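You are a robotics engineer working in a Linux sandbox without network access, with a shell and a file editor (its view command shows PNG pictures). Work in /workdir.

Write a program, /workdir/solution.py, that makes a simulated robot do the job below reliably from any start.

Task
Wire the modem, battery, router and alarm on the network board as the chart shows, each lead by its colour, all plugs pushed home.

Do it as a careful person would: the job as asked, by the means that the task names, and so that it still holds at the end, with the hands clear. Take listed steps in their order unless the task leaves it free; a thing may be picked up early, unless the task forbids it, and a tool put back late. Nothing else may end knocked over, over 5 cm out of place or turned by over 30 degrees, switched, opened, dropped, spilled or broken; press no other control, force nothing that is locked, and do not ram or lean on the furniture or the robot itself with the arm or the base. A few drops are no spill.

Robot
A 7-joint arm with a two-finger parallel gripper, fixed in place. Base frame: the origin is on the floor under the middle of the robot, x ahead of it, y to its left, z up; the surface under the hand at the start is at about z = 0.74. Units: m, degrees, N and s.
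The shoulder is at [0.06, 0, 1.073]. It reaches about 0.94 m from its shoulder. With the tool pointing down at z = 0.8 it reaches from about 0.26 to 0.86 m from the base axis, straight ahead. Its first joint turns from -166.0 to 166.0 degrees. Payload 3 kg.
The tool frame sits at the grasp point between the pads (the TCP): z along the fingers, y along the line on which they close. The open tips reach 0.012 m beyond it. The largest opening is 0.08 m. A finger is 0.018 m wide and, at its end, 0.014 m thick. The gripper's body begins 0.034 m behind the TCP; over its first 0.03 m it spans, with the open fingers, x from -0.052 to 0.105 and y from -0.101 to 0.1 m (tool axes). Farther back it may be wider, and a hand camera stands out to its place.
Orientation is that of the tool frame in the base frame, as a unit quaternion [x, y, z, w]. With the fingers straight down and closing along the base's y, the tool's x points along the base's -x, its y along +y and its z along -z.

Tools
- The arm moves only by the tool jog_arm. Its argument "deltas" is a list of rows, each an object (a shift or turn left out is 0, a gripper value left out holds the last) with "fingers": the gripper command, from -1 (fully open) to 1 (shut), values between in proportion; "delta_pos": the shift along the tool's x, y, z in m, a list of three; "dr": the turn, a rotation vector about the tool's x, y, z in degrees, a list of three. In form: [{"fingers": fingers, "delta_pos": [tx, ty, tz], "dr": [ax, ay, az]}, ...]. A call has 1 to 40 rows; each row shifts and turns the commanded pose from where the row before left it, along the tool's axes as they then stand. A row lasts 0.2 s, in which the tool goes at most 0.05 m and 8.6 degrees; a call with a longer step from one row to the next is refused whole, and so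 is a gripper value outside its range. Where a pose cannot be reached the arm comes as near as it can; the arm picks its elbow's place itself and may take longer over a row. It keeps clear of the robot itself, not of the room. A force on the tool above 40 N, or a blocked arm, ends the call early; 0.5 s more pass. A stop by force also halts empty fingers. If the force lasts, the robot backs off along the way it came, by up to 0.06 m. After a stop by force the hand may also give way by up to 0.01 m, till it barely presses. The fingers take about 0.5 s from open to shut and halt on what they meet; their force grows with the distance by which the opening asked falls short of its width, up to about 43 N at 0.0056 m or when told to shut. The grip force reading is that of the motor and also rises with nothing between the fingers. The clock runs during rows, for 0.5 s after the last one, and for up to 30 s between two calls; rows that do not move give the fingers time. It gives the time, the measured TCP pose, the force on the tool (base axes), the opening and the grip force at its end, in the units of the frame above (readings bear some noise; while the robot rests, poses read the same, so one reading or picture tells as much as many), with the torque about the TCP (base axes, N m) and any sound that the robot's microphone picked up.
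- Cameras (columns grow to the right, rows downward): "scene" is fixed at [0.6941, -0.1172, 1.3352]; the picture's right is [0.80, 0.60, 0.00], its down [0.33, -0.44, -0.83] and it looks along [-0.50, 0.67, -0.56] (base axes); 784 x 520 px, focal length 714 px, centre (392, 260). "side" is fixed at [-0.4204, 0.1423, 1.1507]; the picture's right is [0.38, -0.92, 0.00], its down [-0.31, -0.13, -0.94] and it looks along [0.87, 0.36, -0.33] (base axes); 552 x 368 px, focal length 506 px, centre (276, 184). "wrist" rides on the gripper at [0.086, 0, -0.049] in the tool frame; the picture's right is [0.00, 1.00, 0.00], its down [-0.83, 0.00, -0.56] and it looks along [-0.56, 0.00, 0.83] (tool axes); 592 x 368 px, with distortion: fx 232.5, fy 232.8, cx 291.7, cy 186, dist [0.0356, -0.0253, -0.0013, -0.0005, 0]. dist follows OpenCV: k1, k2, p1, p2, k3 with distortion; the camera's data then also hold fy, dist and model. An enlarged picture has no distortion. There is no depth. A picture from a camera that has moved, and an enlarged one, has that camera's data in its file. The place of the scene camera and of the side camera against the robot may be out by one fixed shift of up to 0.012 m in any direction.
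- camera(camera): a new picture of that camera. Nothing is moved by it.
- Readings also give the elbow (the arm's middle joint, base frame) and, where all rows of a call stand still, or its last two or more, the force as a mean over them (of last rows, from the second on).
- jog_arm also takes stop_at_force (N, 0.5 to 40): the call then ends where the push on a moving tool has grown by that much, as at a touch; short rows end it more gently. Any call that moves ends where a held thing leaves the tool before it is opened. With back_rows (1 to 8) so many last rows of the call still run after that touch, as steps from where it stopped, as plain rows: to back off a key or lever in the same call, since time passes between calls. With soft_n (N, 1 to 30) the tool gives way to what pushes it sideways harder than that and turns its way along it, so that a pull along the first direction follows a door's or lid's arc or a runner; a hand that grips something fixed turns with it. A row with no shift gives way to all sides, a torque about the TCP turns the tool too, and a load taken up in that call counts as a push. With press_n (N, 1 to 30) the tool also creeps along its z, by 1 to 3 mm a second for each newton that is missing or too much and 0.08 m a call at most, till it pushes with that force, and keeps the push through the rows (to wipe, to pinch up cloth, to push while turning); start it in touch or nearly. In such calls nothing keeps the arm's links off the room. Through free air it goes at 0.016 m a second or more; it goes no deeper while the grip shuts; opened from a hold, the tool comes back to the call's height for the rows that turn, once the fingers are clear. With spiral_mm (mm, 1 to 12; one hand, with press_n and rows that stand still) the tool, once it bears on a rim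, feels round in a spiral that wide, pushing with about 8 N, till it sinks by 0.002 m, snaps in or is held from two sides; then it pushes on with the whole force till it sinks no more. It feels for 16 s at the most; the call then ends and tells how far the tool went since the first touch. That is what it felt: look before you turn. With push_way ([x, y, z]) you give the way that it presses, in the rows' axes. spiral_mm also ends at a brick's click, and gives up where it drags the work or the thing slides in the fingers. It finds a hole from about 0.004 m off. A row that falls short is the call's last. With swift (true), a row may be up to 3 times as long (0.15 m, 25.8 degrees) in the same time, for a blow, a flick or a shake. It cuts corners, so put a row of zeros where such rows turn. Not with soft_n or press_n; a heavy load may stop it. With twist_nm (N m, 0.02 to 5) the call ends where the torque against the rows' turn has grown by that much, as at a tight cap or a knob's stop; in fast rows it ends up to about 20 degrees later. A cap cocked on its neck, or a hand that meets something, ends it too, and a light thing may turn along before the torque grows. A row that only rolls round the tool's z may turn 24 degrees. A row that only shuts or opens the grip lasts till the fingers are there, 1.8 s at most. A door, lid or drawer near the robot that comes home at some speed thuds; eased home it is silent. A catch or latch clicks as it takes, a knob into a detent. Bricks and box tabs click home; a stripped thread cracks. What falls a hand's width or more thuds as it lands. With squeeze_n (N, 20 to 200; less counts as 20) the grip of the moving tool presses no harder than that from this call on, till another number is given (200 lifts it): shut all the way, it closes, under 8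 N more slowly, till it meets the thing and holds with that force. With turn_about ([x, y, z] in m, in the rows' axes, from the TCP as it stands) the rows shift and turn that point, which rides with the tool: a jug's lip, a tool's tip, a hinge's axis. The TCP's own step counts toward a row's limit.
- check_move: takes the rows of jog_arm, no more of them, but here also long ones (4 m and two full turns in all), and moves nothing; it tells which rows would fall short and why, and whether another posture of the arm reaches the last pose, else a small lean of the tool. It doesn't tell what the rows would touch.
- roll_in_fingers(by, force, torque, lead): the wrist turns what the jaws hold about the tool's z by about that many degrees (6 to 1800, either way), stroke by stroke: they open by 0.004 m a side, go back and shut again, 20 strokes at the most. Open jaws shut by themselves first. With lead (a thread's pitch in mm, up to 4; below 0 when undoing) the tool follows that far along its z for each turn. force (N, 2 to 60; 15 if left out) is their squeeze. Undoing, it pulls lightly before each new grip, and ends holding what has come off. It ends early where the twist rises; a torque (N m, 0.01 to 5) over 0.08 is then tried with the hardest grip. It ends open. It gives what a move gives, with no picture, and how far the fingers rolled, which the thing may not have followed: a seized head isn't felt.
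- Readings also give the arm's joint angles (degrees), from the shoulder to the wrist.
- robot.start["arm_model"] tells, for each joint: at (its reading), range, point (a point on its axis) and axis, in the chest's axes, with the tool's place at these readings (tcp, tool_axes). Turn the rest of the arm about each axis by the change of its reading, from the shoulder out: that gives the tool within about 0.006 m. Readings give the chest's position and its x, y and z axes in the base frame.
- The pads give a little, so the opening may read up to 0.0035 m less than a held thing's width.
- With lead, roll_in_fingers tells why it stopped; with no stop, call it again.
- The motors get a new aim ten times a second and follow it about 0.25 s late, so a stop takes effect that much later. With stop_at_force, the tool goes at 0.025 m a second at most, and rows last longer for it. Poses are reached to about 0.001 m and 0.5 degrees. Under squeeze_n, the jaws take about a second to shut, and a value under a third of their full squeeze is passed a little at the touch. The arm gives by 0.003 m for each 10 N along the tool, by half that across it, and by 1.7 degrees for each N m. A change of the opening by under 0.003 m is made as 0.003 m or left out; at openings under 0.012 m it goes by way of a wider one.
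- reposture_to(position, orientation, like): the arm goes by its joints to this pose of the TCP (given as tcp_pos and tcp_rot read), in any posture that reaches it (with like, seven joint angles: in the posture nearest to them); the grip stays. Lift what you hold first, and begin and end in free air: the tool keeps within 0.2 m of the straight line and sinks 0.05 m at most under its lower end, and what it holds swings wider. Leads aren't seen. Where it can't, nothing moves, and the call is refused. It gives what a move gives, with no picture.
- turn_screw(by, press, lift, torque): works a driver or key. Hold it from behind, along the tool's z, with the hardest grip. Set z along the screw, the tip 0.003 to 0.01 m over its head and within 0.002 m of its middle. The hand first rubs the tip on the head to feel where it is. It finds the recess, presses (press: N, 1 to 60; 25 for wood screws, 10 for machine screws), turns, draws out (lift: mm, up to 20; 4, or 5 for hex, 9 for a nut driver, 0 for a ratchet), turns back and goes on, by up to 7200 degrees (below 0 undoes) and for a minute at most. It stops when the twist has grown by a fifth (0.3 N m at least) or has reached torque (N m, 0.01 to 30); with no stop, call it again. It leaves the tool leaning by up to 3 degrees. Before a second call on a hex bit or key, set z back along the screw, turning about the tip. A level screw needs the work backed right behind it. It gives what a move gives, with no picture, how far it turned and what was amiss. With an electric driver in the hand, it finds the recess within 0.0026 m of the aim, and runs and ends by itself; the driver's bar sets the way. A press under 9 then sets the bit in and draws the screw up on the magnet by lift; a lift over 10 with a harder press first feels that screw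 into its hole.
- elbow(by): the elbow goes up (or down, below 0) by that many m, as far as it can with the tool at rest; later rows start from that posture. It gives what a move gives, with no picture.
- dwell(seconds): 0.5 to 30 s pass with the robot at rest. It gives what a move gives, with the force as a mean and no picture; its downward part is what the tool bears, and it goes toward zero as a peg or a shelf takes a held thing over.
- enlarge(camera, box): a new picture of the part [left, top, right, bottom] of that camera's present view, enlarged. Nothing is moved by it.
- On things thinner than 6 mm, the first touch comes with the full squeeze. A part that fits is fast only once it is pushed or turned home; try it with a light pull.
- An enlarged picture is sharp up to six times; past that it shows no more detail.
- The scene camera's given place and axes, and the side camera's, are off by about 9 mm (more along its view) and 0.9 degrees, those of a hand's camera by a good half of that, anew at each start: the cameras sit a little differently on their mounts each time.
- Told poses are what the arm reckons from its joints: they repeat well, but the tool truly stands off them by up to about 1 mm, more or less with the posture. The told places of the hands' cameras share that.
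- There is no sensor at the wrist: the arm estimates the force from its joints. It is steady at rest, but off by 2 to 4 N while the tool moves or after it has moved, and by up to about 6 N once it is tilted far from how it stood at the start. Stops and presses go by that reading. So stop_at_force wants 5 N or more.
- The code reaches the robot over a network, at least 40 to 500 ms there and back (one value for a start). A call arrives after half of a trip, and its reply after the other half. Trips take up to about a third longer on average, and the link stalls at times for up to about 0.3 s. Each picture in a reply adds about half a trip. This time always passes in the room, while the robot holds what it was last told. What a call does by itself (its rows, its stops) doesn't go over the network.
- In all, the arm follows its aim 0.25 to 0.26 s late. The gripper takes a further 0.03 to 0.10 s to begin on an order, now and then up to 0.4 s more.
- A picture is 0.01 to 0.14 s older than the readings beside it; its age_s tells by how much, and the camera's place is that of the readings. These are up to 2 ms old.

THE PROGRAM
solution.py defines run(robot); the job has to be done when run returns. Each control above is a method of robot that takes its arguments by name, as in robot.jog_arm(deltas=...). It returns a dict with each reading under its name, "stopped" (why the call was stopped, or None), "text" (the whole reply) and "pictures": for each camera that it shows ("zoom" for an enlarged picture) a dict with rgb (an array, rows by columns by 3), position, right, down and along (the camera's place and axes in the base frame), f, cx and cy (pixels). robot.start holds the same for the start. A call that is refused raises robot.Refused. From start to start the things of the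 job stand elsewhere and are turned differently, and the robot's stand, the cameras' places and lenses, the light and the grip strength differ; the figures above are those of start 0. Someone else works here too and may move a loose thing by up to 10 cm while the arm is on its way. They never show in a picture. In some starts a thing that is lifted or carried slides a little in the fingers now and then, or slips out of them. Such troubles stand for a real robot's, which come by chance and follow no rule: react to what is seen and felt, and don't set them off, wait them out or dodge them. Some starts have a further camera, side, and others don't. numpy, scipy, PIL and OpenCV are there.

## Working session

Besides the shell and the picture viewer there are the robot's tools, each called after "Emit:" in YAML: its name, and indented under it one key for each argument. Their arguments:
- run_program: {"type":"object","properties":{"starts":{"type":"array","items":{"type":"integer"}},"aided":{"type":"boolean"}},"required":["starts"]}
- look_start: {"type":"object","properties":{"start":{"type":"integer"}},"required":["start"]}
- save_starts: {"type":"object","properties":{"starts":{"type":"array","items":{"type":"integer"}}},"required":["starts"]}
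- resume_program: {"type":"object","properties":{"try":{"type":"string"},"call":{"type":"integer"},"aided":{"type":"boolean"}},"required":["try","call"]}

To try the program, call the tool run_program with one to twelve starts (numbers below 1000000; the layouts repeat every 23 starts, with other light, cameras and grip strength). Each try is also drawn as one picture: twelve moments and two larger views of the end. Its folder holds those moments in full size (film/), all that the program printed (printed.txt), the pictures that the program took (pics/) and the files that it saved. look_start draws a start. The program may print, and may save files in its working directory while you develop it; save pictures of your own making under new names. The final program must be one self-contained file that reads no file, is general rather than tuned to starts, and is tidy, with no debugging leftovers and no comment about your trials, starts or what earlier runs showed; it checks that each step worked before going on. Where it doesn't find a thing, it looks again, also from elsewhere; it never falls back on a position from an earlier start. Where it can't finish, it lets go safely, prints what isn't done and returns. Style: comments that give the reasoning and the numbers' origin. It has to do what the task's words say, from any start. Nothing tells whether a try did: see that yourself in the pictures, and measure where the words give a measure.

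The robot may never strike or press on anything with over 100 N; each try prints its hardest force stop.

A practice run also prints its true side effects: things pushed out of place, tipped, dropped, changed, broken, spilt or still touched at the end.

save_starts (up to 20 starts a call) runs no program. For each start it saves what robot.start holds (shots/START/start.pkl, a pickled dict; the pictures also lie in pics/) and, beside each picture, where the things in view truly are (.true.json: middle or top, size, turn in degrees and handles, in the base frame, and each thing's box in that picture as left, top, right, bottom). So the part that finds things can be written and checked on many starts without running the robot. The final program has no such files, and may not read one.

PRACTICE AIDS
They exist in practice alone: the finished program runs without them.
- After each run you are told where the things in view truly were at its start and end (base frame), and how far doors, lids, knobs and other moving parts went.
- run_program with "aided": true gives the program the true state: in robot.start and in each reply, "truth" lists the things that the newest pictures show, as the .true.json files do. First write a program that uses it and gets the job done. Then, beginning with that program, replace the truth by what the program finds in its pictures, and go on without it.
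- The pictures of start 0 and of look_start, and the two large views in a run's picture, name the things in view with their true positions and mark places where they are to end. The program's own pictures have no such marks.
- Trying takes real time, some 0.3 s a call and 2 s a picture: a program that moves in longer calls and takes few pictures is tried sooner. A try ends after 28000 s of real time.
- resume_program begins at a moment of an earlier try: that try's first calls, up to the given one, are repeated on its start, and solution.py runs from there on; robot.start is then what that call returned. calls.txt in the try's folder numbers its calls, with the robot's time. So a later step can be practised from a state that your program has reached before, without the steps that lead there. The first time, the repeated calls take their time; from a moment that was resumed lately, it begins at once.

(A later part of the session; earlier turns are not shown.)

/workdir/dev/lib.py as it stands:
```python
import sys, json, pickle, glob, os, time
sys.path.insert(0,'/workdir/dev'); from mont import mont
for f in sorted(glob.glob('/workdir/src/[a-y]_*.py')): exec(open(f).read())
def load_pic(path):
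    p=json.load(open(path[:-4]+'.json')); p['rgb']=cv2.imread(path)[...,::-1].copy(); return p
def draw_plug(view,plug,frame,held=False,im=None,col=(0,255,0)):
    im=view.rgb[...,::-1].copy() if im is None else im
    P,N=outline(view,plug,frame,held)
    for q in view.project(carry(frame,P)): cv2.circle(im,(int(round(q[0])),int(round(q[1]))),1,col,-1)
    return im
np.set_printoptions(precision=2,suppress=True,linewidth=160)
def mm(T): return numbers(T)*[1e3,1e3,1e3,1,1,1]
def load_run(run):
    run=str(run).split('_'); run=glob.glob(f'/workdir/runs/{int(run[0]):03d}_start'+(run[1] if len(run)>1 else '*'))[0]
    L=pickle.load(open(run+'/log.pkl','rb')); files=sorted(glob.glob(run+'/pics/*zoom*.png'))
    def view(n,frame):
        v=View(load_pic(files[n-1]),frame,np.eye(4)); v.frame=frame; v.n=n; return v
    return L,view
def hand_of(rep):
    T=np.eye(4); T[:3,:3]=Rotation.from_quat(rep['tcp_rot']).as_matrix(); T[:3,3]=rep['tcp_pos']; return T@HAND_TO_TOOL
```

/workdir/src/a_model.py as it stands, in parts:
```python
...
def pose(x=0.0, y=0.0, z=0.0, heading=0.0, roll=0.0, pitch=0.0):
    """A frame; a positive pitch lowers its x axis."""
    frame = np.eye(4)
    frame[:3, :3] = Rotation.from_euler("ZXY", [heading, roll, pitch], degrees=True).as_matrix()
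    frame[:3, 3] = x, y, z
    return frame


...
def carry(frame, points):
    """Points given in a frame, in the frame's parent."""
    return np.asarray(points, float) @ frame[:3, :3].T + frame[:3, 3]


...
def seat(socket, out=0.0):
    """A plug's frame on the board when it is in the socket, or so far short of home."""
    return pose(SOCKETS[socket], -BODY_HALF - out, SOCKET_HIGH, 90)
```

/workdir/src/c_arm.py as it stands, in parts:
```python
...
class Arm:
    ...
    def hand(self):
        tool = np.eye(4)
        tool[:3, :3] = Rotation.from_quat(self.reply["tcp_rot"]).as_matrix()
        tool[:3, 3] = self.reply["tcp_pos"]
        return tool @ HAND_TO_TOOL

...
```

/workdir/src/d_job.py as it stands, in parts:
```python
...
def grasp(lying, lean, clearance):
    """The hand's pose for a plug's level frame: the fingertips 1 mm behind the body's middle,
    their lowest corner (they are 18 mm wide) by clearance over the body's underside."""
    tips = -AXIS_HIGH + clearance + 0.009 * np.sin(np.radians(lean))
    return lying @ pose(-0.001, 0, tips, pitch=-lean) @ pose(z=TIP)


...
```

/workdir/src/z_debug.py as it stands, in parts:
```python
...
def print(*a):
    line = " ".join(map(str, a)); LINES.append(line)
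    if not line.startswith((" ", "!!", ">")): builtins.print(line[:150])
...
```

View /workdir/start0/pics/000_scene.png

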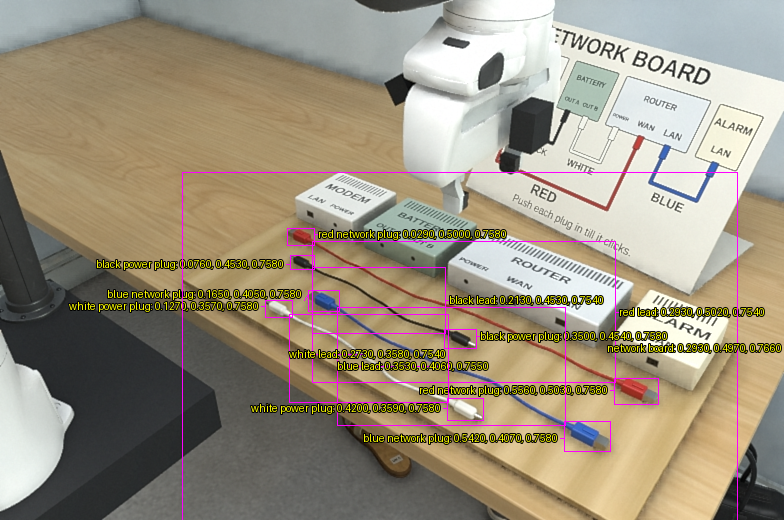

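```bash
cd /workdir && ls runs runs/006_start0 && head -70 runs/006_start0/dbg.txt | cut -c1-260
```

```text
runs:
002_start0
003_start0
004_start0
005_start5
006_start0
007_start1
007_start10
007_start2
007_start3
007_start6
007_start8
008_start1
008_start10
008_start6
008_start8

runs/006_start0:
calls.txt
film
film.png
log.pkl
pics
printed.txt
solution.pyhead: cannot open 'runs/006_start0/dbg.txt' for reading: No such file or directory
```

```bash
cd /workdir && head -62 runs/008_start10/dbg.txt | cut -c1-250; cat runs/008_start10/printed.txt | head -20
```

```text
   board pic1 [270.  652.9 752.   -6.4] score 0.94 ([0.263, 0.618, 0.766], -5.0)
   board pic2 [271.4 654.7 752.   -6.2] score 0.94 ([0.263, 0.618, 0.766], -5.0)
   sockets pic[3, 4, 5, 6, 7, 8, 9] n=28 [266.4 662.5 751.1  -5.3] d=[-5.8  7.2 -0.9  1. ] miss 0.24 [ 6.2  2.4 -2.4 -0.7 -0.5 -0.1]
   sockets pic[3, 4, 5, 6, 7, 8, 9] n=30 [266.5 662.6 750.8  -5.3] d=[ 0.1  0.  -0.3 -0. ] miss 0.22 [ 6.5  2.  -2.1 -0.7 -0.6 -0.2]
>plug_in call#19 t=26.0 ['black', 'modem POWER']
   board pic10 [266.5 663.9 750.8  -5.2] score 0.95 ([0.263, 0.618, 0.766], -5.0)
   spot pic[11, 12] [(0.97, [-218.0, -88.0, 180.0]), (0.86, [56.0, -89.0, 0.0]), (0.35, [243.0, -136.0, 0.0]), (0.34, [26.0, -92.0, 200.0]), (0.33, [-188.0, -90.0, -10.0])]
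>take call#24 t=29.9 ['black', 0]
   spot pic[13] [(0.94, [1.0, 1.0, 170.0])]
   fit pic[13] held=False [ 42.8 596.  757.2 182.1  -0.5  -6. ] d=[-0.5 -0.1  0.4 12.1 -0.5 -6. ] q=0.82 ERR [ 0.1 -1.  -0.8] dh 7.1 tilt 90 guessERR [ 0.6 -1.  -1.2]
   fit pic[13, 14] held=False [ 42.6 594.4 758.7 174.9   6.4   1.6] d=[ 0.4  1.6  1.5 -7.9  6.1  7.6] q=0.88 ERR [0.3 0.7 0.6] dh -0.1 tilt 90 guessERR [ 0.3 -1.1 -0.6]
>insert call#32 t=45.4 ['black', 'modem POWER']
   fit pic[15] held=True [ 38.3 595.1 755.4 174.4   0.6  -2.5] d=[ 4.5  0.1 -3.2 -0.7  0.7 -4.1] q=0.96 ERR [ 4.6  0.4 -2.8] dh -0.6 tilt 90 guessERR [0.4 0.3 0.7]
   sockets pic[16] n=3 [266.  662.1 750.8  -5.3] d=[-0.4 -0.5  0.   0. ] miss 0.26 ['modem LAN', 'modem POWER', 'battery OUT A']
   fit pic[17] held=True [ 32.8 626.  774.8  85.5   0.9  -7.3] d=[ 5.5 -0.1 -3.9  0.4  0.9 -7.4] q=0.91 ERR [ 4.5  0.6 -3.8] dh 0.5 tilt 92 guessERR [-0.4  0.8  0.8]
   fit pic[18] held=True [ 35.8 663.4 768.5  85.2   1.   -6.4] d=[ 6.2 -0.1 -3.8  0.2  1.  -6.5] q=0.84 ERR [ 5.9  0.7 -4.2] dh 0.2 tilt 92 guessERR [0.2 0.8 0.3]
   jog#41 {'press_n': 8, 'spiral_mm': 4} tcp_pos: [0.0369, 0.6672, 0.7809] | force: [1.6, 0.1, 0.7] | mean force: [1.77, -7.14, -0.19] | finger_gap: 0.0109 | went: [0.0002, 0.0044, 0.0009] | stopped in row 5: it sank and bears again, or is held from 
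      step [0.9 8.3 1. ] [1.6 0.2 0.7]
      step [0.9 8.3 1. ] [ 2.1 -2.6  1.7]
      step [0.9 8.4 1. ] [ 1.8 -6.4  2.6]
      step [1.  9.  0.9] [ 1.8 -7.7  3.8]
   jog#45 {} tcp_pos: [0.037, 0.669, 0.7808] | force: [1.3, -7.3, 4.7] | finger_gap: 0.0109 | heard: snap
      step [ 0.9 10.1  0.9] [ 2.  -7.1  4.7]
   fit pic[19] held=True [ 37.6 674.6 769.8  83.9   0.3  -1.2] d=[ 5.1  0.1 -3.3 -0.5  0.7 -3.7] q=0.86 ERR [ 4.4  0.9 -3.3] dh -0.1 tilt 89 guessERR [-0.5  0.8  0.4]
>plug_in call#48 t=74.8 ['black', 'battery OUT A']
   board pic20 [266.8 663.9 750.8  -5.1] score 0.95 ([0.263, 0.618, 0.766], -5.0)
   spot pic[21, 22] [(0.89, [-16.0, -119.0, 0.0]), (0.44, [-124.0, -123.0, 170.0]), (0.39, [-94.0, -129.0, -10.0]), (0.37, [-171.0, -104.0, 160.0]), (0.36, [-211.0, -76.0, -50.0])]
>take call#53 t=78.7 ['black', 0]
   spot pic[23] [(0.93, [0.0, 1.0, 0.0])]
   fit pic[23] held=False [239.5 549.1 755.4  -3.3  -0.5   0.3] d=[ 0.3  3.  -1.4 -3.3 -0.5  0.3] q=1.00 ERR [-0.7  3.1 -2.6] dh -0.3 tilt 90 guessERR [-0.8  0.1 -1.2]
   fit pic[23, 24] held=False [239.2 546.7 757.8  -3.6  -3.7   0.1] d=[-0.2 -2.4  2.4 -0.3 -3.2 -0.2] q=0.96 ERR [-0.9  0.7 -0.2] dh -0.6 tilt 90 guessERR [-0.7  3.2 -2.4]
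>insert call#61 t=93.2 ['black', 'battery OUT A']
   fit pic[25] held=True [237.2 548.  760.4  -4.7  -0.1   5.6] d=[-2.1  0.6  2.6 -1.2  0.   5.5] q=0.66 ERR [-3.   0.8  1.1] dh -0.7 tilt 91 guessERR [-0.7  0.2 -1.3]
   sockets pic[26] n=2 [266.4 662.7 750.8  -5.3] d=[0.4 0.6 0.  0. ] miss 0.03 ['battery OUT A', 'battery OUT B']
   fit pic[27] held=True [122.4 611.2 781.6  83.9   0.    5.5] d=[-2.4  0.6  2.6 -1.1  0.   5.5] q=0.74 ERR [-2.2  1.4  2.4] dh -0.1 tilt 91 guessERR [0.4 0.8 0. ]
   fit pic[28] held=True [126.5 650.  772.   84.4   1.   -0.8] d=[ 1.3  0.1 -0.  -0.5  0.9 -1. ] q=0.81 ERR [ 0.9  0.6 -1.1] dh 0.4 tilt 91 guessERR [-0.4  0.4 -1. ]
   jog#70 {'press_n': 8, 'spiral_mm': 4} tcp_pos: [0.1282, 0.6608, 0.7799] | force: [2.9, 1.8, 0.2] | mean force: [0.73, -6.07, -0.63] | finger_gap: 0.0109 | went: [0.0009, 0.007, 0.0008] | heard: snap | stopped in row 5: it sank and bears again, or 
      step [ 0.7 10.9  0.5] [2.7 2.1 0.2]
   fit pic[29] held=True [127.4 659.6 775.4  84.9  -0.3   8.4] d=[-2.6  0.7  2.8 -0.7 -0.1  5.8] q=0.71 ERR [-2.9  1.3  2.1] dh -0.1 tilt 89 guessERR [-0.   0.7 -0.5]
>plug_in call#73 t=118.3 ['white', 'battery OUT B']
   board pic30 [267.5 664.  750.8  -5.2] score 0.95 ([0.263, 0.618, 0.766], -5.0)
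   spot pic[31, 32] [(0.95, [129.0, -184.0, 0.0]), (0.95, [-167.0, -183.0, 180.0]), (0.36, [-137.0, -185.0, -10.0]), (0.34, [-51.0, -177.0, 0.0]), (0.32, [99.0, -183.0, 170.0])]
>take call#78 t=122.0 ['white', 0]
   spot pic[33] [(0.84, [1.0, 1.0, 170.0])]
   fit pic[33] held=False [ 83.1 495.2 757.5 173.3  -0.1   1.6] d=[ 1.   1.8  0.6  3.3 -0.1  1.6] q=0.99 ERR [ 1.  -0.1 -0.5] dh -1.7 tilt 90 guessERR [-0.1 -1.8 -1.2]
   fit pic[33, 34] held=False [ 83.1 493.9 758.7 174.3  -4.4   1. ] d=[-0.2  1.3  1.2  0.8 -4.3 -0.6] q=0.98 ERR [0.8 1.1 0.8] dh -0.7 tilt 90 guessERR [ 0.9 -0.1 -0.5]
>insert call#86 t=137.2 ['white', 'battery OUT B']
   fit pic[35] held=True [ 80.7 494.  756.3 174.5   0.5  -4.4] d=[ 2.5  0.3 -2.4  0.5  0.4 -5.4] q=0.86 ERR [ 3.2  0.3 -2. ] dh 0.5 tilt 90 guessERR [0.9 0.1 0.6]
   sockets pic[36] n=2 [266.  662.9 750.8  -5.3] d=[-0.4  0.2  0.  -0. ] miss 0.08 ['battery OUT B', 'router POWER']
   fit pic[37] held=True [178.7 608.1 777.2  84.9  -0.1  -2.8] d=[ 0.8  0.5 -0.9  0.4 -0.2 -3.1] q=0.88 ERR [ 1.   1.4 -0.8] dh -0.1 tilt 91 guessERR [0.2 0.9 0.1]
   fit pic[38] held=True [181.6 644.7 770.9  84.9  -0.2  -3.7] d=[ 1.5  0.3 -1.4  0.3 -0.2 -4. ] q=0.92 ERR [ 1.5  0.5 -1.2] dh -0.1 tilt 91 guessERR [0.2 0.3 0.3]
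   jog#95 {'press_n': 8, 'spiral_mm': 4} tcp_pos: [0.1835, 0.6524, 0.7808] | force: [1.7, 0.7, 1.5] | mean force: [0.62, -7.36, 0.56] | finger_gap: 0.0109 | went: [0.0004, 0.0031, 0.0002] | stopped in row 5: it sank and bears again, or is held from t
      step [0.5 7.3 0.9] [1.6 0.9 1.5]
      step [0.5 7.3 0.9] [ 0.8 -3.6  3.2]
      step [0.5 7.4 1. ] [ 1.5 -5.8  3.4]
      step [0.5 7.4 1. ] [ 1.4 -5.9  3.7]
      step [0.7 8.3 1. ] [ 0.1 -6.7  3.9]
   jog#100 {} tcp_pos: [0.1838, 0.6544, 0.7808] | force: [0.1, -6.8, 3.4] | finger_gap: 0.0109 | heard: snap
      step [0.6 9.3 0.9] [ 0.7 -6.8  3.4]
   fit pic[39] held=True [183.7 657.1 771.9  85.3  -0.7  -2.9] d=[ 1.3  0.5 -1.5  0.1  0.1 -3.9] q=0.90 ERR [ 2.   0.5 -1.2] dh 0.3 tilt 90 guessERR [0.8 0.  0.3]
>plug_in call#103 t=166.5 ['white', 'router POWER']
   board pic40 [266.9 663.5 750.8  -5.1] score 0.94 ([0.263, 0.618, 0.766], -5.0)
```

View /workdir/runs/008_start10/film.png

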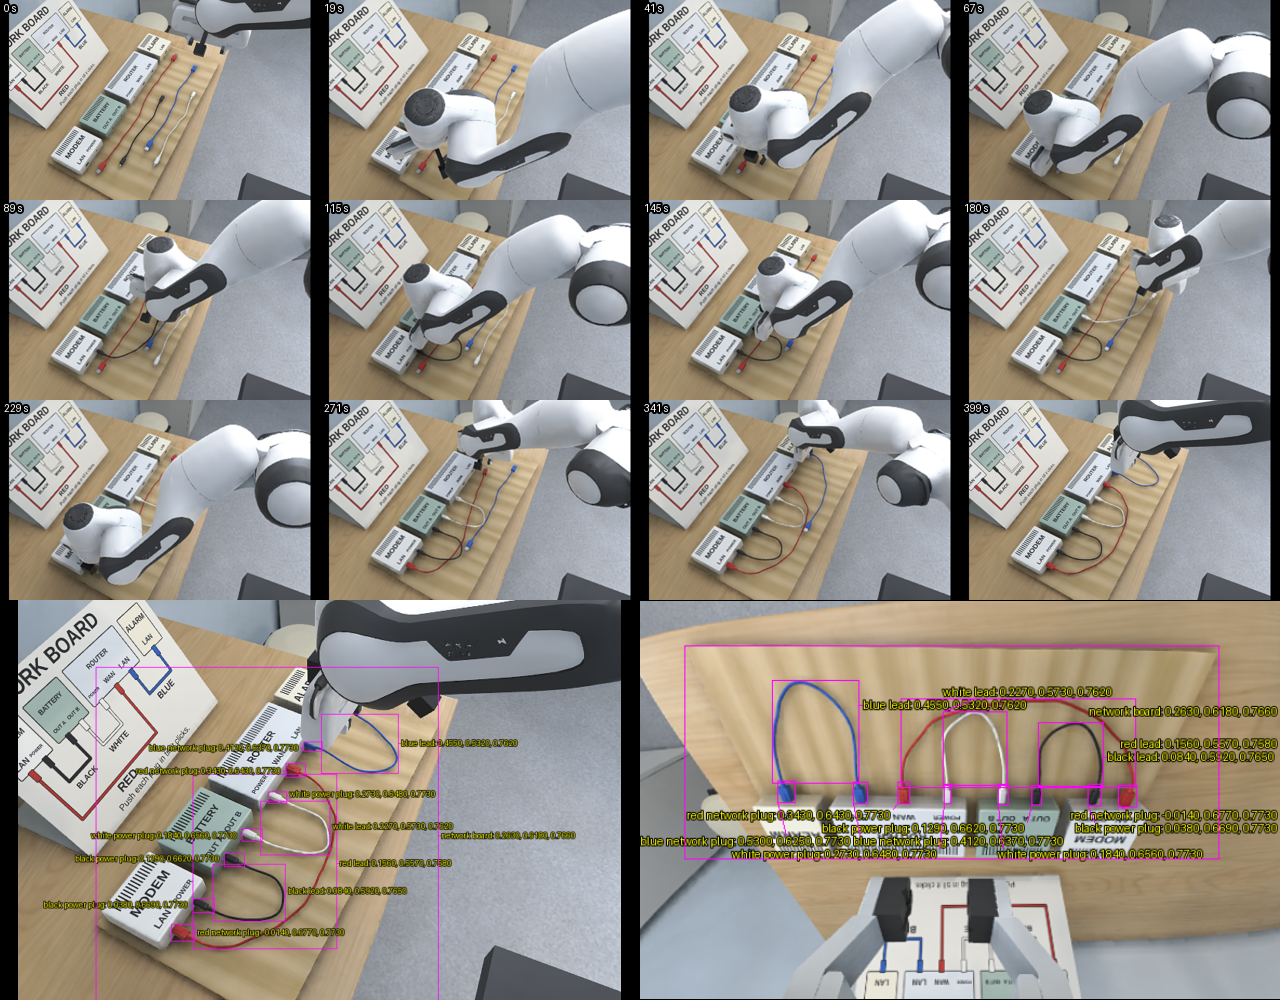

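```bash
cd /workdir && ls runs/008_start10/pics | head -12; ls runs/008_start10/pics | wc -l; cat dev/mont.py; cat dev/showfit.py; grep -n "held=True" runs/008_start10/dbg.txt | awk '{print $3}' | tr '\n' ' '; cd dev; python3 showfit.py 8_10 4 17 18 37 38 57 58 77 78
```

```text
000_scene.json
000_scene.png
000_side.json
000_side.png
000_wrist.json
000_wrist.png
003_zoom.json
003_zoom.png
006_zoom.json
006_zoom.png
008_zoom.json
008_zoom.png
190
import sys, cv2, numpy as np
def mont(files, out, cols=3, w=592, h=373):
    ims=[]
    for f in files:
        im=cv2.imread(f) if isinstance(f,str) else f
        s=min(w/im.shape[1],h/im.shape[0])
        im2=cv2.resize(im,None,fx=s,fy=s,interpolation=cv2.INTER_AREA if s<1 else cv2.INTER_CUBIC)
        c=np.zeros((h,w,3),np.uint8); c[:im2.shape[0],:im2.shape[1]]=im2[:h,:w]
        if isinstance(f,str): cv2.putText(c,f.split('/')[-1][:-4],(4,16),0,0.55,(0,0,255),2)
        ims.append(c)
    while len(ims)%cols: ims.append(np.zeros((h,w,3),np.uint8))
    cv2.imwrite(out,np.vstack([np.hstack(ims[i:i+cols]) for i in range(0,len(ims),cols)]))
if __name__=='__main__':
    mont(sys.argv[3:],sys.argv[1],int(sys.argv[2]))
exec(open('dev/lib.py').read())
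L,view=load_run(sys.argv[1]); want=set(map(int,sys.argv[3:])); ims=[]
for l in L:
    if l['kind']=='fit' and l['views'][-1][0] in want:
        v=view(*l['views'][-1]); im=draw_plug(v,Plug(l['colour']),l['F'],l['held']); cv2.putText(im,str(v.n),(4,20),0,0.7,(0,0,255),2); ims.append(im)
c=int(sys.argv[2]); mont(ims,'view/a.png',c,min(592,1776//c),min(373,1119//c))
pic[15] pic[17] pic[18] pic[19] pic[25] pic[27] pic[28] pic[29] pic[35] pic[37] pic[38] pic[39] pic[45] pic[47] pic[48] pic[49] pic[55] pic[57] pic[58] pic[59] pic[65] pic[67] pic[68] pic[69] pic[75] pic[77] pic[78] pic[79] pic[85] pic[87] pic[88] pic[89] Traceback (most recent call last):
  File "/workdir/dev/showfit.py", line 1, in <module>
    exec(open('dev/lib.py').read())
         ~~~~^^^^^^^^^^^^^^
FileNotFoundError: [Errno 2] No such file or directory: 'dev/lib.py'
```

View /workdir/view/a.png

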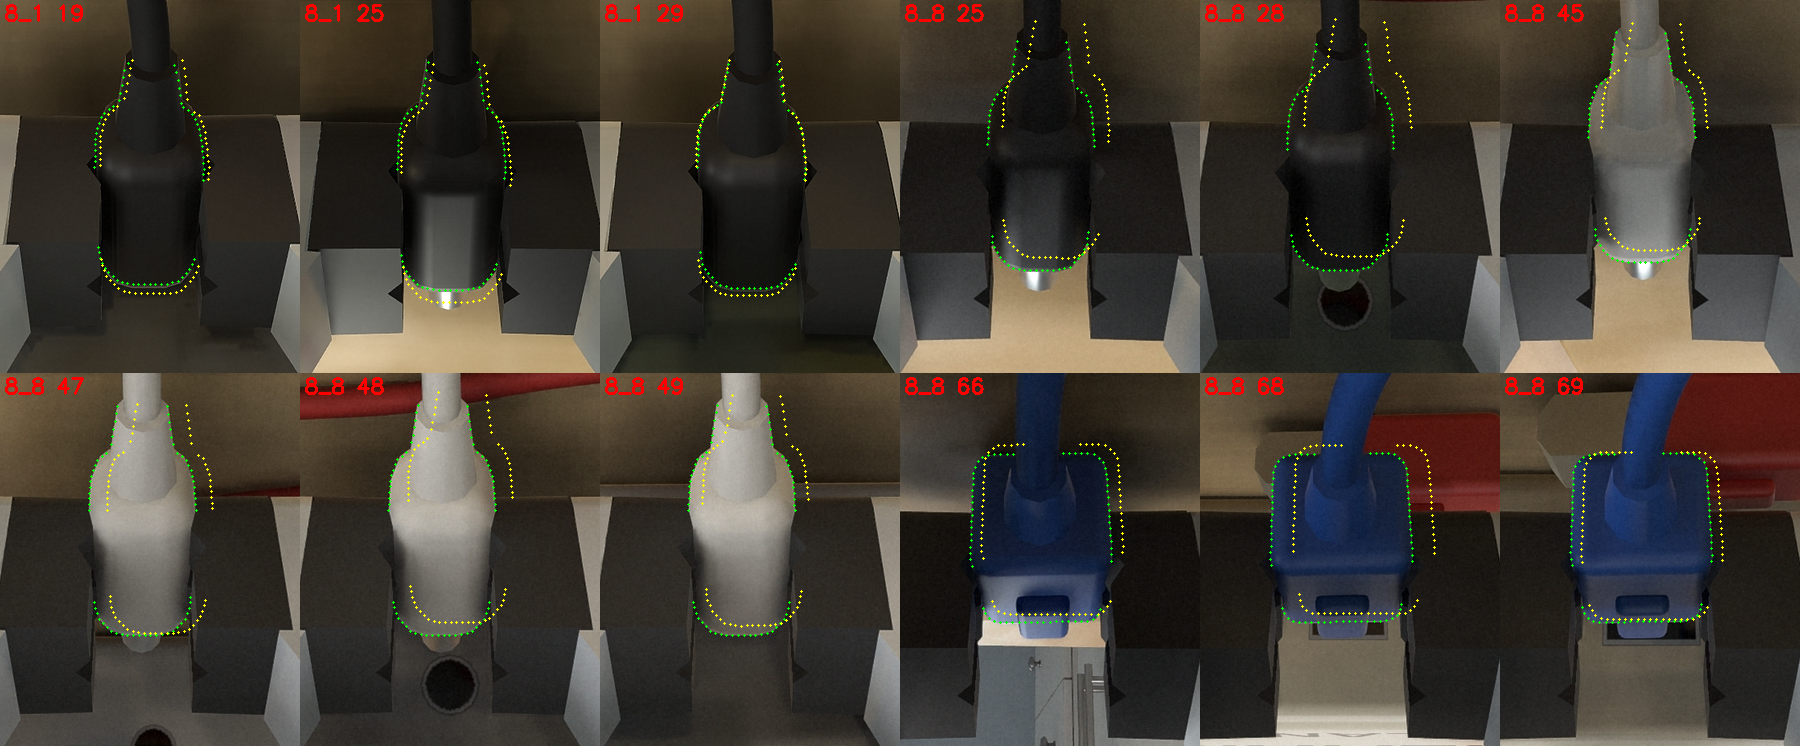

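```bash
cd /workdir && cat dev/reach.py; ls shots shots/5 shots/5/pics; cat runs/005_start5/solution.py | tail -60; cat runs/005_start5/printed.txt | cut -c1-220 | tail -30
```

```text
exec(open('dev/lib.py').read())
def stretch(hand,S):
    z=-hand[:3,2]; d=hand[:3,3]-0.207*z-S; a=d@z; b=np.linalg.norm(d-a*z); return np.hypot(a,b-0.088)
for s in range(12):
    st=pickle.load(open(f'shots/{s}/start.pkl','rb'))
    if s==0: print({k:(v if k not in('pictures','text','arm_model') else '..') for k,v in st.items()})
    T=None
    for f in glob.glob(f'shots/{s}/pics/*.true.json'):
        for t in json.load(open(f)) if isinstance(json.load(open(f)),list) else json.load(open(f))['things']:
            if t['name']=='network board': T=t
    if T is None: continue
    B=pose(*T['centre'][:2],0.752,(T['yaw']+45)%90-45)@pose(0,0.045)
    S=np.array(st['chest position'])+[0.06,0,0]
    out=[]
    for nm,F in [('WAN',seat('router WAN')),('rLAN',seat('router LAN')),('alarm',seat('alarm LAN')),('redR',pose(.18,-.04,.006,10)),('blueR',pose(.249,-.136,.006,0))]:
        out.append(nm+' '+'/'.join('%4d'%round(1e3*(stretch(B@F@pose(pitch=p)@pose(0,0,.0075),S)-0.708)) for p in (0,-10,-20)))
    print(s,mm(B)[[0,1,3]],S,' | '.join(out))
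shots:
0
1
10
11
2
3
4
5
6
7
8
9

shots/5:
pics
start.pkl

shots/5/pics:
000_scene.json
000_scene.png
000_scene.true.json
000_side.json
000_side.png
000_side.true.json
000_wrist.json
000_wrist.png
000_wrist.true.json
    def __init__(s, robot):
        s.r = robot; s.last = robot.start; s.log=[]
    @property
    def p(s): return np.array(s.last['tcp_pos'], float)
    @property
    def R(s): return Rot.from_quat(s.last['tcp_rot']).as_matrix()
    def rows(s, way, step=0.04, turn=8.0):
        p, R = s.p, s.R; out=[]
        for q, Q in way:
            q=np.array(q,float)
            rv = Rot.from_matrix(R.T@Q).as_rotvec()
            n = max(1,int(np.ceil(max(np.linalg.norm(q-p)/step, np.degrees(np.linalg.norm(rv))/turn))))
            for i in range(n):
                Ri = R@Rot.from_rotvec(rv*i/n).as_matrix()
                out.append(dict(delta_pos=(Ri.T@(q-p)/n).tolist(), dr=np.degrees(rv/n).tolist()))
            p,R=q,Q
        return out
    def jog(s, rows, **k):
        t=time.time()
        s.last = s.r.jog_arm(deltas=rows, **k)
        return s.last
    def go(s, p, R=None, fingers=None, step=0.04, turn=8.0, **k):
        R = s.R if R is None else R
        rows = s.rows([(p,R)], step, turn)
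        if fingers is not None: rows[0]['fingers']=fingers
        for i in range(0,len(rows),40): s.jog(rows[i:i+40], **k)
        print('go', np.round(p,4), 'err mm', np.round((s.p-p)*1e3,1), 'deg', np.round(np.degrees(Rot.from_matrix(R.T@s.R).as_rotvec()),2), 'F', s.last['force'], s.last['stopped'], 'gap', s.last['finger_gap'], 't', s.last['time_s'], list(s.last.get('pictures',{})))
        return s.last
    def pic(s, tag, cam='wrist', box=None):
        r = s.r.camera(camera=cam) if box is None else s.r.enlarge(camera=cam, box=list(box))
        p = list(r['pictures'].values())[0]
        s.log.append(dict(tag=tag, pic=p, p=s.p, R=s.R, gap=s.last['finger_gap'], truth=r.get('truth')))
        print(tag, p['rgb'].shape, p['f'], p['cx'], p['cy'], list(r))
        return p
    def save(s, name='log.pkl'):
        pickle.dump(s.log, open(name,'wb'))

def brief(a):
    return ' | '.join(l for l in a.last['text'].split('\n') if not l.startswith(('elbow','chest','tcp_rot','joints allow','wrist')))
def run(robot):
    a = Arm(robot)
    c,s=np.cos(np.radians(.55)),np.sin(np.radians(.55))
    B=lambda u,v,z: np.array([0.349+c*u-s*(v+.045),0.637+s*u+c*(v+.045),z])
    a.go(B(0.1,-0.1,0.9),down(90),fingers=1)
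    for pitch in [0,-20]:
      for u in [0.077,0.147,0.21,0.265]:
        r=robot.check_move(deltas=a.rows([(B(u,-0.015,0.781),down(90,pitch))],step=1,turn=90)); print(pitch,u,r)
    a.go(B(0.28,-0.19,0.85),down(90)); a.go(B(0.28,-0.19,0.770),down(90))
    for i in range(12):
        a.jog([dict(delta_pos=[0,0,0.001])]); print(a.p[2],a.last['force'])
        if a.last['force'][2]>12: break
    a.go(B(0.28,-0.19,0.85),down(90))
    a.go(B(0.365,-0.19,0.85),down(180,12)); a.go(B(0.365,-0.19,0.756),down(180,12),stop_at_force=10); print(brief(a))
    a.pic('w'); a.pic('s','scene')
    for i in range(12):
        a.jog([dict(delta_pos=(a.R.T@[-0.003,0,0]).tolist())]*2); print(a.p,a.last['force'],a.last['stopped'])
    a.pic('w'); a.pic('s','scene')
    a.go(a.p+[0.02,0,0]); a.go(a.p+[0,0,0.15])
    a.go(B(0,-0.1,1.0),down(90)); print(a.pic('w') and a.log[-1]['truth'][-1])
    a.save()
0.7638 [-0.9, 1.7, 6.0]
0.7638 [-1.7, 1.2, 7.9]
0.7638 [-2.3, 0.4, 9.6]
0.7638 [-3.3, -0.1, 11.1]
0.7638 [-4.0, -1.2, 12.9]
go [0.6304 0.4947 0.85  ] err mm [ 0.7 -0.1 -5.6] deg [-0.   -0.16 -0.  ] F [0.3, 0.1, 1.9] None gap 0.0 t 19.3 []
go [0.7154 0.4955 0.85  ] err mm [-0.8 -0.  -0.6] deg [-0.33 -0.07 -0.15] F [0.6, 0.4, 2.4] None gap 0.0 t 22.4 []
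go [0.7154 0.4955 0.756 ] err mm [-0.1 -0.   1.1] deg [-0.01  0.17  0.11] F [0.7, 1.9, 2.7] None gap 0.0 t 26.8 []
time_s: 26.8 | tcp_pos: [0.7153, 0.4955, 0.7571] | force: [0.7, 1.9, 2.7] | finger_gap: 0.0 | finger_force: 26.4 | joint angles: [31.7, 77.9, 15.2, 42.2, -27.4, 53.0, -130.9]
w (368, 592, 3) 232.5 291.7 186.0 ['stopped', 'text', 'taken', 'truth', 'pictures']
s (520, 784, 3) 714.3 392.0 260.0 ['stopped', 'text', 'taken', 'truth', 'pictures']
[0.7092 0.4957 0.7561] [-0.3, 0.0, 2.4] None
[0.7039 0.4959 0.7565] [0.4, -0.4, 2.2] None
[0.6977 0.4962 0.7563] [0.7, 0.2, 2.2] None
[0.6923 0.4957 0.7568] [0.4, 0.3, 2.0] None
[0.6883 0.4958 0.7556] [6.2, 2.2, -0.9] None
[0.6852 0.4933 0.7572] [14.6, 0.0, 0.4] None
[0.681  0.4923 0.7589] [16.2, -2.0, 2.7] None
[0.6766 0.4919 0.761 ] [17.6, -3.2, 4.1] None
[0.6719 0.4918 0.7633] [19.2, -3.7, 6.5] None
[0.6664 0.492  0.7642] [18.9, -3.5, 8.2] None
[0.6615 0.4916 0.7639] [19.0, -3.6, 8.6] None
[0.6553 0.4909 0.764 ] [18.6, -5.3, 9.0] None
w (368, 592, 3) 232.5 291.7 186.0 ['stopped', 'text', 'taken', 'truth', 'pictures']
s (520, 784, 3) 714.3 392.0 260.0 ['stopped', 'text', 'taken', 'truth', 'pictures']
go [0.6753 0.4909 0.764 ] err mm [-11.    5.9  -7. ] deg [-0.04 -1.27 -0.7 ] F [-2.7, 1.2, 2.7] None gap 0.0 t 41.5 []
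go [0.6643 0.4968 0.907 ] err mm [-0.3 -1.2  0.3] deg [ 0.    0.11 -0.  ] F [-0.1, -0.7, 2.1] None gap 0.0 t 43.0 []
go [0.3495 0.582  1.    ] err mm [ 0.5 -0.1  0.1] deg [0.08 0.08 0.32] F [-0.2, 1.1, 3.0] None gap 0.0 t 46.1 []
w (368, 592, 3) 232.5 291.7 186.0 ['stopped', 'text', 'taken', 'truth', 'pictures']
{'name': 'wiring chart', 'centre': [0.473, 0.975, 0.873], 'size': [0.42, 0.193, 0.265], 'yaw': -13.0, 'tilt': 0, 'foot_top_z': [0.74, 1.005]}
```

```bash
cd /workdir && cat > dev/reach2.py <<'E'
exec(open('dev/lib.py').read())
def over(hand,S):
    w=carry(hand,(0,0,.207))-S; a=w@hand[:3,2]; return np.hypot(a,np.linalg.norm(w-a*hand[:3,2])-.088)-.708
Bs=[]
for s in range(12):
    st=pickle.load(open(f'shots/{s}/start.pkl','rb'))
    T=None
    for f in glob.glob(f'shots/{s}/pics/*.true.json'):
        J=json.load(open(f))
        for t in J if isinstance(J,list) else J['things']:
            if t['name']=='network board': T=t
    if T is None: continue
    Bs.append((s,pose(*T['centre'][:2],0.752,(T['yaw']+45)%90-45)@pose(0,0.045),np.array(st['chest position'])+[0.06,0,0]))
for y in (0,6): Bs.append(('worst',pose(.45,.65,.752,y)@pose(0,.045),np.array([.06,0,1.073])))
for s,B,S in Bs:
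    out=[]
    for nm,F,ls in [('rLAN',seat('router LAN'),(5,20)),('alarm',seat('alarm LAN'),(20,25,30)),('redR',pose(.18,-.04,.006,10),(5,)),('blueR',pose(.249,-.136,.006,0),(20,))]:
        out.append(nm+' '+'/'.join('%4d'%round(1e3*over(grasp(B@F,l,.0015),S)) for l in ls))
    out.append('corner '+'/'.join('%4d'%round(1e3*over(B@pose(.355,-.19,.003,h,0,p),S)) for h,p in ((180,0),(180,12),(205,12),(205,20),(25,-20))))
    print(s,mm(B)[[0,1,3]].round(),S.round(3),' | '.join(out))
E
python3 dev/reach2.py
```

```text
0 [293. 542.   0.] [0.06 0.   1.07] rLAN -153/-188 | alarm -109/-118/-125 | redR -151 | blueR -202 | corner -100/-131/-136/-154/-154
1 [336. 644.  -1.] [ 0.06 -0.    1.07] rLAN  -49/ -87 | alarm  -13/ -22/ -30 | redR  -48 | blueR -106 | corner  -16/ -45/ -52/ -71/ -71
2 [344. 620.   3.] [ 0.06 -0.    1.07] rLAN  -54/ -89 | alarm   -8/ -17/ -24 | redR  -52 | blueR -102 | corner    1/ -30/ -35/ -54/ -54
4 [378. 634.  -1.] [0.06 0.   1.07] rLAN  -32/ -69 | alarm   10/   1/  -7 | redR  -30 | blueR  -84 | corner   13/ -18/ -23/ -43/ -43
8 [341. 628.   3.] [0.06 0.   1.07] rLAN  -50/ -85 | alarm   -4/ -13/ -21 | redR  -47 | blueR  -98 | corner    3/ -28/ -33/ -52/ -52
10 [267. 663.  -5.] [0.06 0.   1.07] rLAN  -79/-120 | alarm  -62/ -72/ -80 | redR  -81 | blueR -150 | corner  -85/-110/-118/-136/-136
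worst [450. 695.   0.] [0.06 0.   1.07] rLAN   62/  26 | alarm  107/  98/  90 | redR   64 | blueR   12 | corner  112/  81/  75/  55/  55
worst [445. 695.   6.] [0.06 0.   1.07] rLAN   72/  39 | alarm  127/ 119/ 112 | redR   76 | blueR   32 | corner  144/ 111/ 107/  86/  86
```

```bash
cd /workdir && for s in 0 1 2 3 4 5 6 7 8 9 10 11; do python3 - $s <<'E'
import sys,glob,json
s=sys.argv[1]; o={}
for f in glob.glob(f'shots/{s}/pics/*.true.json'):
    J=json.load(open(f))
    for t in J if isinstance(J,list) else J['things']:
        o.setdefault(t['name'],[]).append(t)
print(s,{k:(v[0]['centre'],v[0]['yaw']) for k,v in o.items() if k in('network board','wiring chart','red lead')}, len(o))
E
done; grep -h "board pic2\b" runs/007*/dbg.txt | cut -c1-120
```

```text
Traceback (most recent call last):
  File "<stdin>", line 7, in <module>
KeyError: 'yaw'
Traceback (most recent call last):
  File "<stdin>", line 7, in <module>
KeyError: 'yaw'
Traceback (most recent call last):
  File "<stdin>", line 7, in <module>
KeyError: 'yaw'
Traceback (most recent call last):
  File "<stdin>", line 7, in <module>
KeyError: 'yaw'
Traceback (most recent call last):
  File "<stdin>", line 7, in <module>
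KeyError: 'yaw'
Traceback (most recent call last):
  File "<stdin>", line 7, in <module>
KeyError: 'yaw'
Traceback (most recent call last):
  File "<stdin>", line 7, in <module>
KeyError: 'yaw'
Traceback (most recent call last):
  File "<stdin>", line 7, in <module>
KeyError: 'yaw'
Traceback (most recent call last):
  File "<stdin>", line 7, in <module>
KeyError: 'yaw'
Traceback (most recent call last):
  File "<stdin>", line 7, in <module>
KeyError: 'yaw'
Traceback (most recent call last):
  File "<stdin>", line 7, in <module>
KeyError: 'yaw'
Traceback (most recent call last):
  File "<stdin>", line 7, in <module>
KeyError: 'yaw'
grep: runs/007*/dbg.txt: No such file or directory
```

```bash
cd /workdir && for s in 0 1 2 3 4 5 6 7 8 9 10 11; do python3 - $s <<'E'
import sys,glob,json
s=sys.argv[1]; o={}
for f in glob.glob(f'shots/{s}/pics/*.true.json'):
    J=json.load(open(f))
    for t in J if isinstance(J,list) else J['things']:
        o.setdefault(t['name'],[]).append(t)
print(s,{k:(v[0]['centre'],v[0].get('yaw')) for k,v in o.items() if k in('network board','wiring chart','red lead')}, len(o))
E
done; grep -h "board pic2\b" runs/007*/printed.txt runs/008*/dbg.txt | cut -c1-120
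```

```text
0 {'red lead': ([0.293, 0.502, 0.754], None), 'network board': ([0.293, 0.497, 0.766], 0.0)} 9
1 {'red lead': ([0.335, 0.604, 0.754], None), 'network board': ([0.335, 0.599, 0.766], -1.0)} 9
2 {'red lead': ([0.346, 0.58, 0.754], None), 'network board': ([0.346, 0.575, 0.766], 3.0)} 9
3 {'red lead': ([0.293, 0.615, 0.754], None)} 8
4 {'red lead': ([0.377, 0.594, 0.754], None), 'network board': ([0.377, 0.589, 0.766], -1.0)} 9
5 {'red lead': ([0.349, 0.642, 0.754], None)} 8
6 {'red lead': ([0.249, 0.555, 0.754], None)} 8
7 {'red lead': ([0.425, 0.547, 0.754], None)} 8
8 {'red lead': ([0.343, 0.588, 0.754], None), 'network board': ([0.343, 0.583, 0.766], 3.0)} 9
9 {'red lead': ([0.435, 0.543, 0.754], None)} 8
10 {'red lead': ([0.264, 0.623, 0.754], None), 'network board': ([0.263, 0.618, 0.766], -5.0)} 9
11 {'red lead': ([0.325, 0.561, 0.754], None)} 8
   board pic2 [329.9 645.1 752.   -0.6] score 0.93 ([0.335, 0.599, 0.766], -1.0)
   board pic2 [270.6 656.2 752.   -6.2] score 0.93 ([0.263, 0.618, 0.766], -5.0)
   board pic2 [332.  621.6 752.    3.8] score 0.95 ([0.346, 0.575, 0.766], 3.0)
   board pic2 [284.6 653.5 752.   -0.8] score 0.94 ([0.293, 0.61, 0.766], 0.0)
   board pic2 [262.4 589.1 752.    2.2] score 0.92 ([0.249, 0.55, 0.766], 2.0)
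   board pic2 [336.  639.3 752.    3. ] score 0.91 ([0.343, 0.583, 0.766], 3.0)
   board pic2 [324.9 644.1 752.   -0.4] score 0.93 ([0.335, 0.599, 0.766], -1.0)
   board pic2 [271.4 654.7 752.   -6.2] score 0.94 ([0.263, 0.618, 0.766], -5.0)
   board pic2 [260.8 588.5 752.    2.2] score 0.92 ([0.249, 0.55, 0.766], 2.0)
   board pic2 [336.  636.8 752.    2.9] score 0.91 ([0.343, 0.583, 0.766], 3.0)
```

```bash
cd /workdir && cat > dev/reach2.py <<'E'
exec(open('dev/lib.py').read())
def over(hand,S):
    w=carry(hand,(0,0,.207))-S; a=w@hand[:3,2]; return np.hypot(a,np.linalg.norm(w-a*hand[:3,2])-.088)-.708
Bs=[]
for s in range(12):
    st=pickle.load(open(f'shots/{s}/start.pkl','rb'))
    o={}
    for f in glob.glob(f'shots/{s}/pics/*.true.json'):
        J=json.load(open(f))
        for t in J if isinstance(J,list) else J['things']: o.setdefault(t['name'],[]).append(t)
    y=o['red network plug'][0]['yaw']; y=(y+45)%90-45
    Bs.append((s,pose(*o['red lead'][0]['centre'][:2],0.752,y)@pose(0,0.04),np.array(st['chest position'])+[0.06,0,0]))
for y in (-4,0,4): Bs.append(('worst',pose(.42,.59,.752,y)@pose(0,.045),np.array([.06,0,1.073])))
for s,B,S in Bs:
    out=[]
    for nm,F,ls in [('rLAN',seat('router LAN'),(5,20)),('alarm',seat('alarm LAN'),(20,25,30)),('redR',pose(.18,-.04,.006,10),(5,))]:
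        out.append(nm+' '+'/'.join('%4d'%round(1e3*over(grasp(B@F,l,.0015),S)) for l in ls))
    out.append('corner '+'/'.join('%4d'%round(1e3*over(B@pose(.349,-.195,.002,h,0,p),S)) for h,p in ((180,0),(180,12),(180,18),(205,18))))
    print(s,mm(B)[[0,1,3]].round(),' | '.join(out))
E
python3 dev/reach2.py; head -12 runs/005_start5/printed.txt | cut -c1-400
```

```text
0 [293. 542.   0.] rLAN -153/-188 | alarm -109/-118/-125 | redR -151 | corner -108/-138/-150/-157
1 [336. 644.  -1.] rLAN  -49/ -87 | alarm  -13/ -22/ -31 | redR  -48 | corner  -24/ -53/ -65/ -74
2 [344. 620.   3.] rLAN  -54/ -89 | alarm   -8/ -16/ -24 | redR  -51 | corner   -6/ -37/ -50/ -57
3 [293. 655.   0.] rLAN  -60/ -99 | alarm  -29/ -39/ -47 | redR  -60 | corner  -45/ -73/ -85/ -94
4 [378. 634.  -1.] rLAN  -32/ -69 | alarm    9/   0/  -7 | redR  -30 | corner    5/ -25/ -38/ -46
5 [348. 682.   1.] rLAN   -6/ -44 | alarm   31/  22/  14 | redR   -5 | corner   21/  -8/ -21/ -30
6 [248. 595.   2.] rLAN -130/-167 | alarm  -94/-103/-111 | redR -129 | corner -104/-132/-144/-153
7 [424. 587.   1.] rLAN  -34/ -67 | alarm   21/  13/   6 | redR  -29 | corner   32/   0/ -13/ -19
8 [341. 628.   3.] rLAN  -50/ -85 | alarm   -4/ -13/ -21 | redR  -47 | corner   -4/ -35/ -48/ -55
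9 [436. 583.  -1.] rLAN  -33/ -67 | alarm   20/  12/   4 | redR  -29 | corner   29/  -3/ -17/ -23
10 [267. 663.  -5.] rLAN  -79/-120 | alarm  -61/ -71/ -80 | redR  -81 | corner  -92/-117/-128/-139
11 [325. 601.   0.] rLAN  -88/-124 | alarm  -47/ -55/ -63 | redR  -86 | corner  -50/ -80/ -93/-100
worst [423. 635.  -4.] rLAN  -10/ -47 | alarm   31/  22/  14 | redR   -9 | corner   25/  -5/ -18/ -26
worst [420. 635.   0.] rLAN   -3/ -38 | alarm   45/  36/  29 | redR    0 | corner   47/  16/   2/  -5
worst [417. 635.   4.] rLAN    4/ -29 | alarm   58/  50/  43 | redR    8 | corner   68/  36/  22/  16
go [0.4495 0.583  0.9   ] err mm [-0.1  0.7  0. ] deg [ 0.16 -0.   -0.  ] F [0.6, 1.1, 1.6] None gap 0.0 t 3.0 []
0 0.077 {'stopped': None, 'text': 'every row is in reach', 'every row is in reach': '', 'truth': [{'name': 'red lead', 'centre': [0.349, 0.642, 0.754], 'corners': [[0.108, 0.639, 0.758], [0.59, 0.644, 0.758], [0.59, 0.644, 0.758], [0.108, 0.639, 0.758]], 'top_z': 0.758}, {'name': 'red network plug', 'centre': [0.085, 0.639, 0.758], 'size': [0.015, 0.013, 0.049], 'yaw': 91.0, 'tilt': 90, 'foot_top_
0 0.147 {'stopped': None, 'text': 'every row is in reach', 'every row is in reach': '', 'truth': [{'name': 'red lead', 'centre': [0.349, 0.642, 0.754], 'corners': [[0.108, 0.639, 0.758], [0.59, 0.644, 0.758], [0.59, 0.644, 0.758], [0.108, 0.639, 0.758]], 'top_z': 0.758}, {'name': 'red network plug', 'centre': [0.085, 0.639, 0.758], 'size': [0.015, 0.013, 0.049], 'yaw': 91.0, 'tilt': 90, 'foot_top_
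0 0.21 {'stopped': None, 'text': 'would fall short: row 1 (row 1: the arm is stretched; short by 0.039 m and 0.0 degrees; no clear posture reaches the last pose from here)', 'would fall short': 'row 1 (row 1: the arm is stretched; short by 0.039 m and 0.0 degrees; no clear posture reaches the last pose from here)', 'truth': [{'name': 'red lead', 'centre': [0.349, 0.642, 0.754], 'corners': [[0.108,
0 0.265 {'stopped': None, 'text': 'would fall short: row 1 (row 1: the arm is stretched; short by 0.08 m and 0.0 degrees; no clear posture reaches the last pose from here)', 'would fall short': 'row 1 (row 1: the arm is stretched; short by 0.08 m and 0.0 degrees; no clear posture reaches the last pose from here)', 'truth': [{'name': 'red lead', 'centre': [0.349, 0.642, 0.754], 'corners': [[0.108, 
-20 0.077 {'stopped': None, 'text': 'every row is in reach', 'every row is in reach': '', 'truth': [{'name': 'red lead', 'centre': [0.349, 0.642, 0.754], 'corners': [[0.108, 0.639, 0.758], [0.59, 0.644, 0.758], [0.59, 0.644, 0.758], [0.108, 0.639, 0.758]], 'top_z': 0.758}, {'name': 'red network plug', 'centre': [0.085, 0.639, 0.758], 'size': [0.015, 0.013, 0.049], 'yaw': 91.0, 'tilt': 90, 'foot_to
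-20 0.147 {'stopped': None, 'text': 'every row is in reach', 'every row is in reach': '', 'truth': [{'name': 'red lead', 'centre': [0.349, 0.642, 0.754], 'corners': [[0.108, 0.639, 0.758], [0.59, 0.644, 0.758], [0.59, 0.644, 0.758], [0.108, 0.639, 0.758]], 'top_z': 0.758}, {'name': 'red network plug', 'centre': [0.085, 0.639, 0.758], 'size': [0.015, 0.013, 0.049], 'yaw': 91.0, 'tilt': 90, 'foot_to
-20 0.21 {'stopped': None, 'text': 'every row is in reach', 'every row is in reach': '', 'truth': [{'name': 'red lead', 'centre': [0.349, 0.642, 0.754], 'corners': [[0.108, 0.639, 0.758], [0.59, 0.644, 0.758], [0.59, 0.644, 0.758], [0.108, 0.639, 0.758]], 'top_z': 0.758}, {'name': 'red network plug', 'centre': [0.085, 0.639, 0.758], 'size': [0.015, 0.013, 0.049], 'yaw': 91.0, 'tilt': 90, 'foot_top
-20 0.265 {'stopped': None, 'text': 'would fall short: row 1 (row 1: the arm is stretched; short by 0.029 m and 3.0 degrees; no clear posture reaches the last pose from here)', 'would fall short': 'row 1 (row 1: the arm is stretched; short by 0.029 m and 3.0 degrees; no clear posture reaches the last pose from here)', 'truth': [{'name': 'red lead', 'centre': [0.349, 0.642, 0.754], 'corners': [[0.1
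go [0.6304 0.4947 0.85  ] err mm [ 0.5 -0.4 -0.1] deg [-0.   -0.16 -0.  ] F [-0.1, 0.1, 1.8] None gap 0.0 t 6.4 []
go [0.6304 0.4947 0.77  ] err mm [-0.6  0.5  0.4] deg [-0.   -0.16 -0.  ] F [0.0, 2.0, 3.0] None gap 0.0 t 7.5 []
0.7688 [0.3, 2.2, 2.6]
```

```bash
cd /workdir && cat dev/steps.py; python3 dev/steps.py runs/008_start*/dbg.txt 2>&1 | cut -c1-220; grep -n "press_n" runs/008_start10/dbg.txt | head -3 | cut -c1-700; cat runs/008_start10/calls.txt | sed -n 38,48p | cut -c1-400
```

```text
import sys,re
for r in sys.argv[1:]:
    print('==',r)
    for l in open(f'runs/{r}/dbg.txt'):
        if l.startswith('>insert'): print('\n'+l.split('[')[1].strip()[:-1].replace("'",''),end=': ')
        elif l.strip().startswith('step'):
            n=list(map(float,re.findall(r'-?\d+\.?\d*',l))); print(f'{n[1]:.1f}/{-n[4]:.0f}',end=' ')
        elif 'heard' in l: print('SNAP',end=' ')
        elif l.startswith('!!'): print(l.strip()[:100],end=' ')
    print()
== runs/008_start1/dbg.txt
Traceback (most recent call last):
  File "/workdir/dev/steps.py", line 4, in <module>
    for l in open(f'runs/{r}/dbg.txt'):
             ~~~~^^^^^^^^^^^^^^^^^^^^^
FileNotFoundError: [Errno 2] No such file or directory: 'runs/runs/008_start1/dbg.txt/dbg.txt'
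17:   jog#41 {'press_n': 8, 'spiral_mm': 4} tcp_pos: [0.0369, 0.6672, 0.7809] | force: [1.6, 0.1, 0.7] | mean force: [1.77, -7.14, -0.19] | finger_gap: 0.0109 | went: [0.0002, 0.0044, 0.0009] | stopped in row 5: it sank and bears again, or is held from two sides
37:   jog#70 {'press_n': 8, 'spiral_mm': 4} tcp_pos: [0.1282, 0.6608, 0.7799] | force: [2.9, 1.8, 0.2] | mean force: [0.73, -6.07, -0.63] | finger_gap: 0.0109 | went: [0.0009, 0.007, 0.0008] | heard: snap | stopped in row 5: it sank and bears again, or is held from two sides
52:   jog#95 {'press_n': 8, 'spiral_mm': 4} tcp_pos: [0.1835, 0.6524, 0.7808] | force: [1.7, 0.7, 1.5] | mean force: [0.62, -7.36, 0.56] | finger_gap: 0.0109 | went: [0.0004, 0.0031, 0.0002] | stopped in row 5: it sank and bears again, or is held from two sides
38 55.3 s jog_arm
39 55.6 s enlarge
40 56.7 s jog_arm
41 66.9 s jog_arm
42 67.9 s jog_arm
43 68.8 s jog_arm
44 69.8 s jog_arm
45 70.7 s jog_arm
46 71.0 s enlarge
47 73.2 s jog_arm
48 74.8 s jog_arm
```

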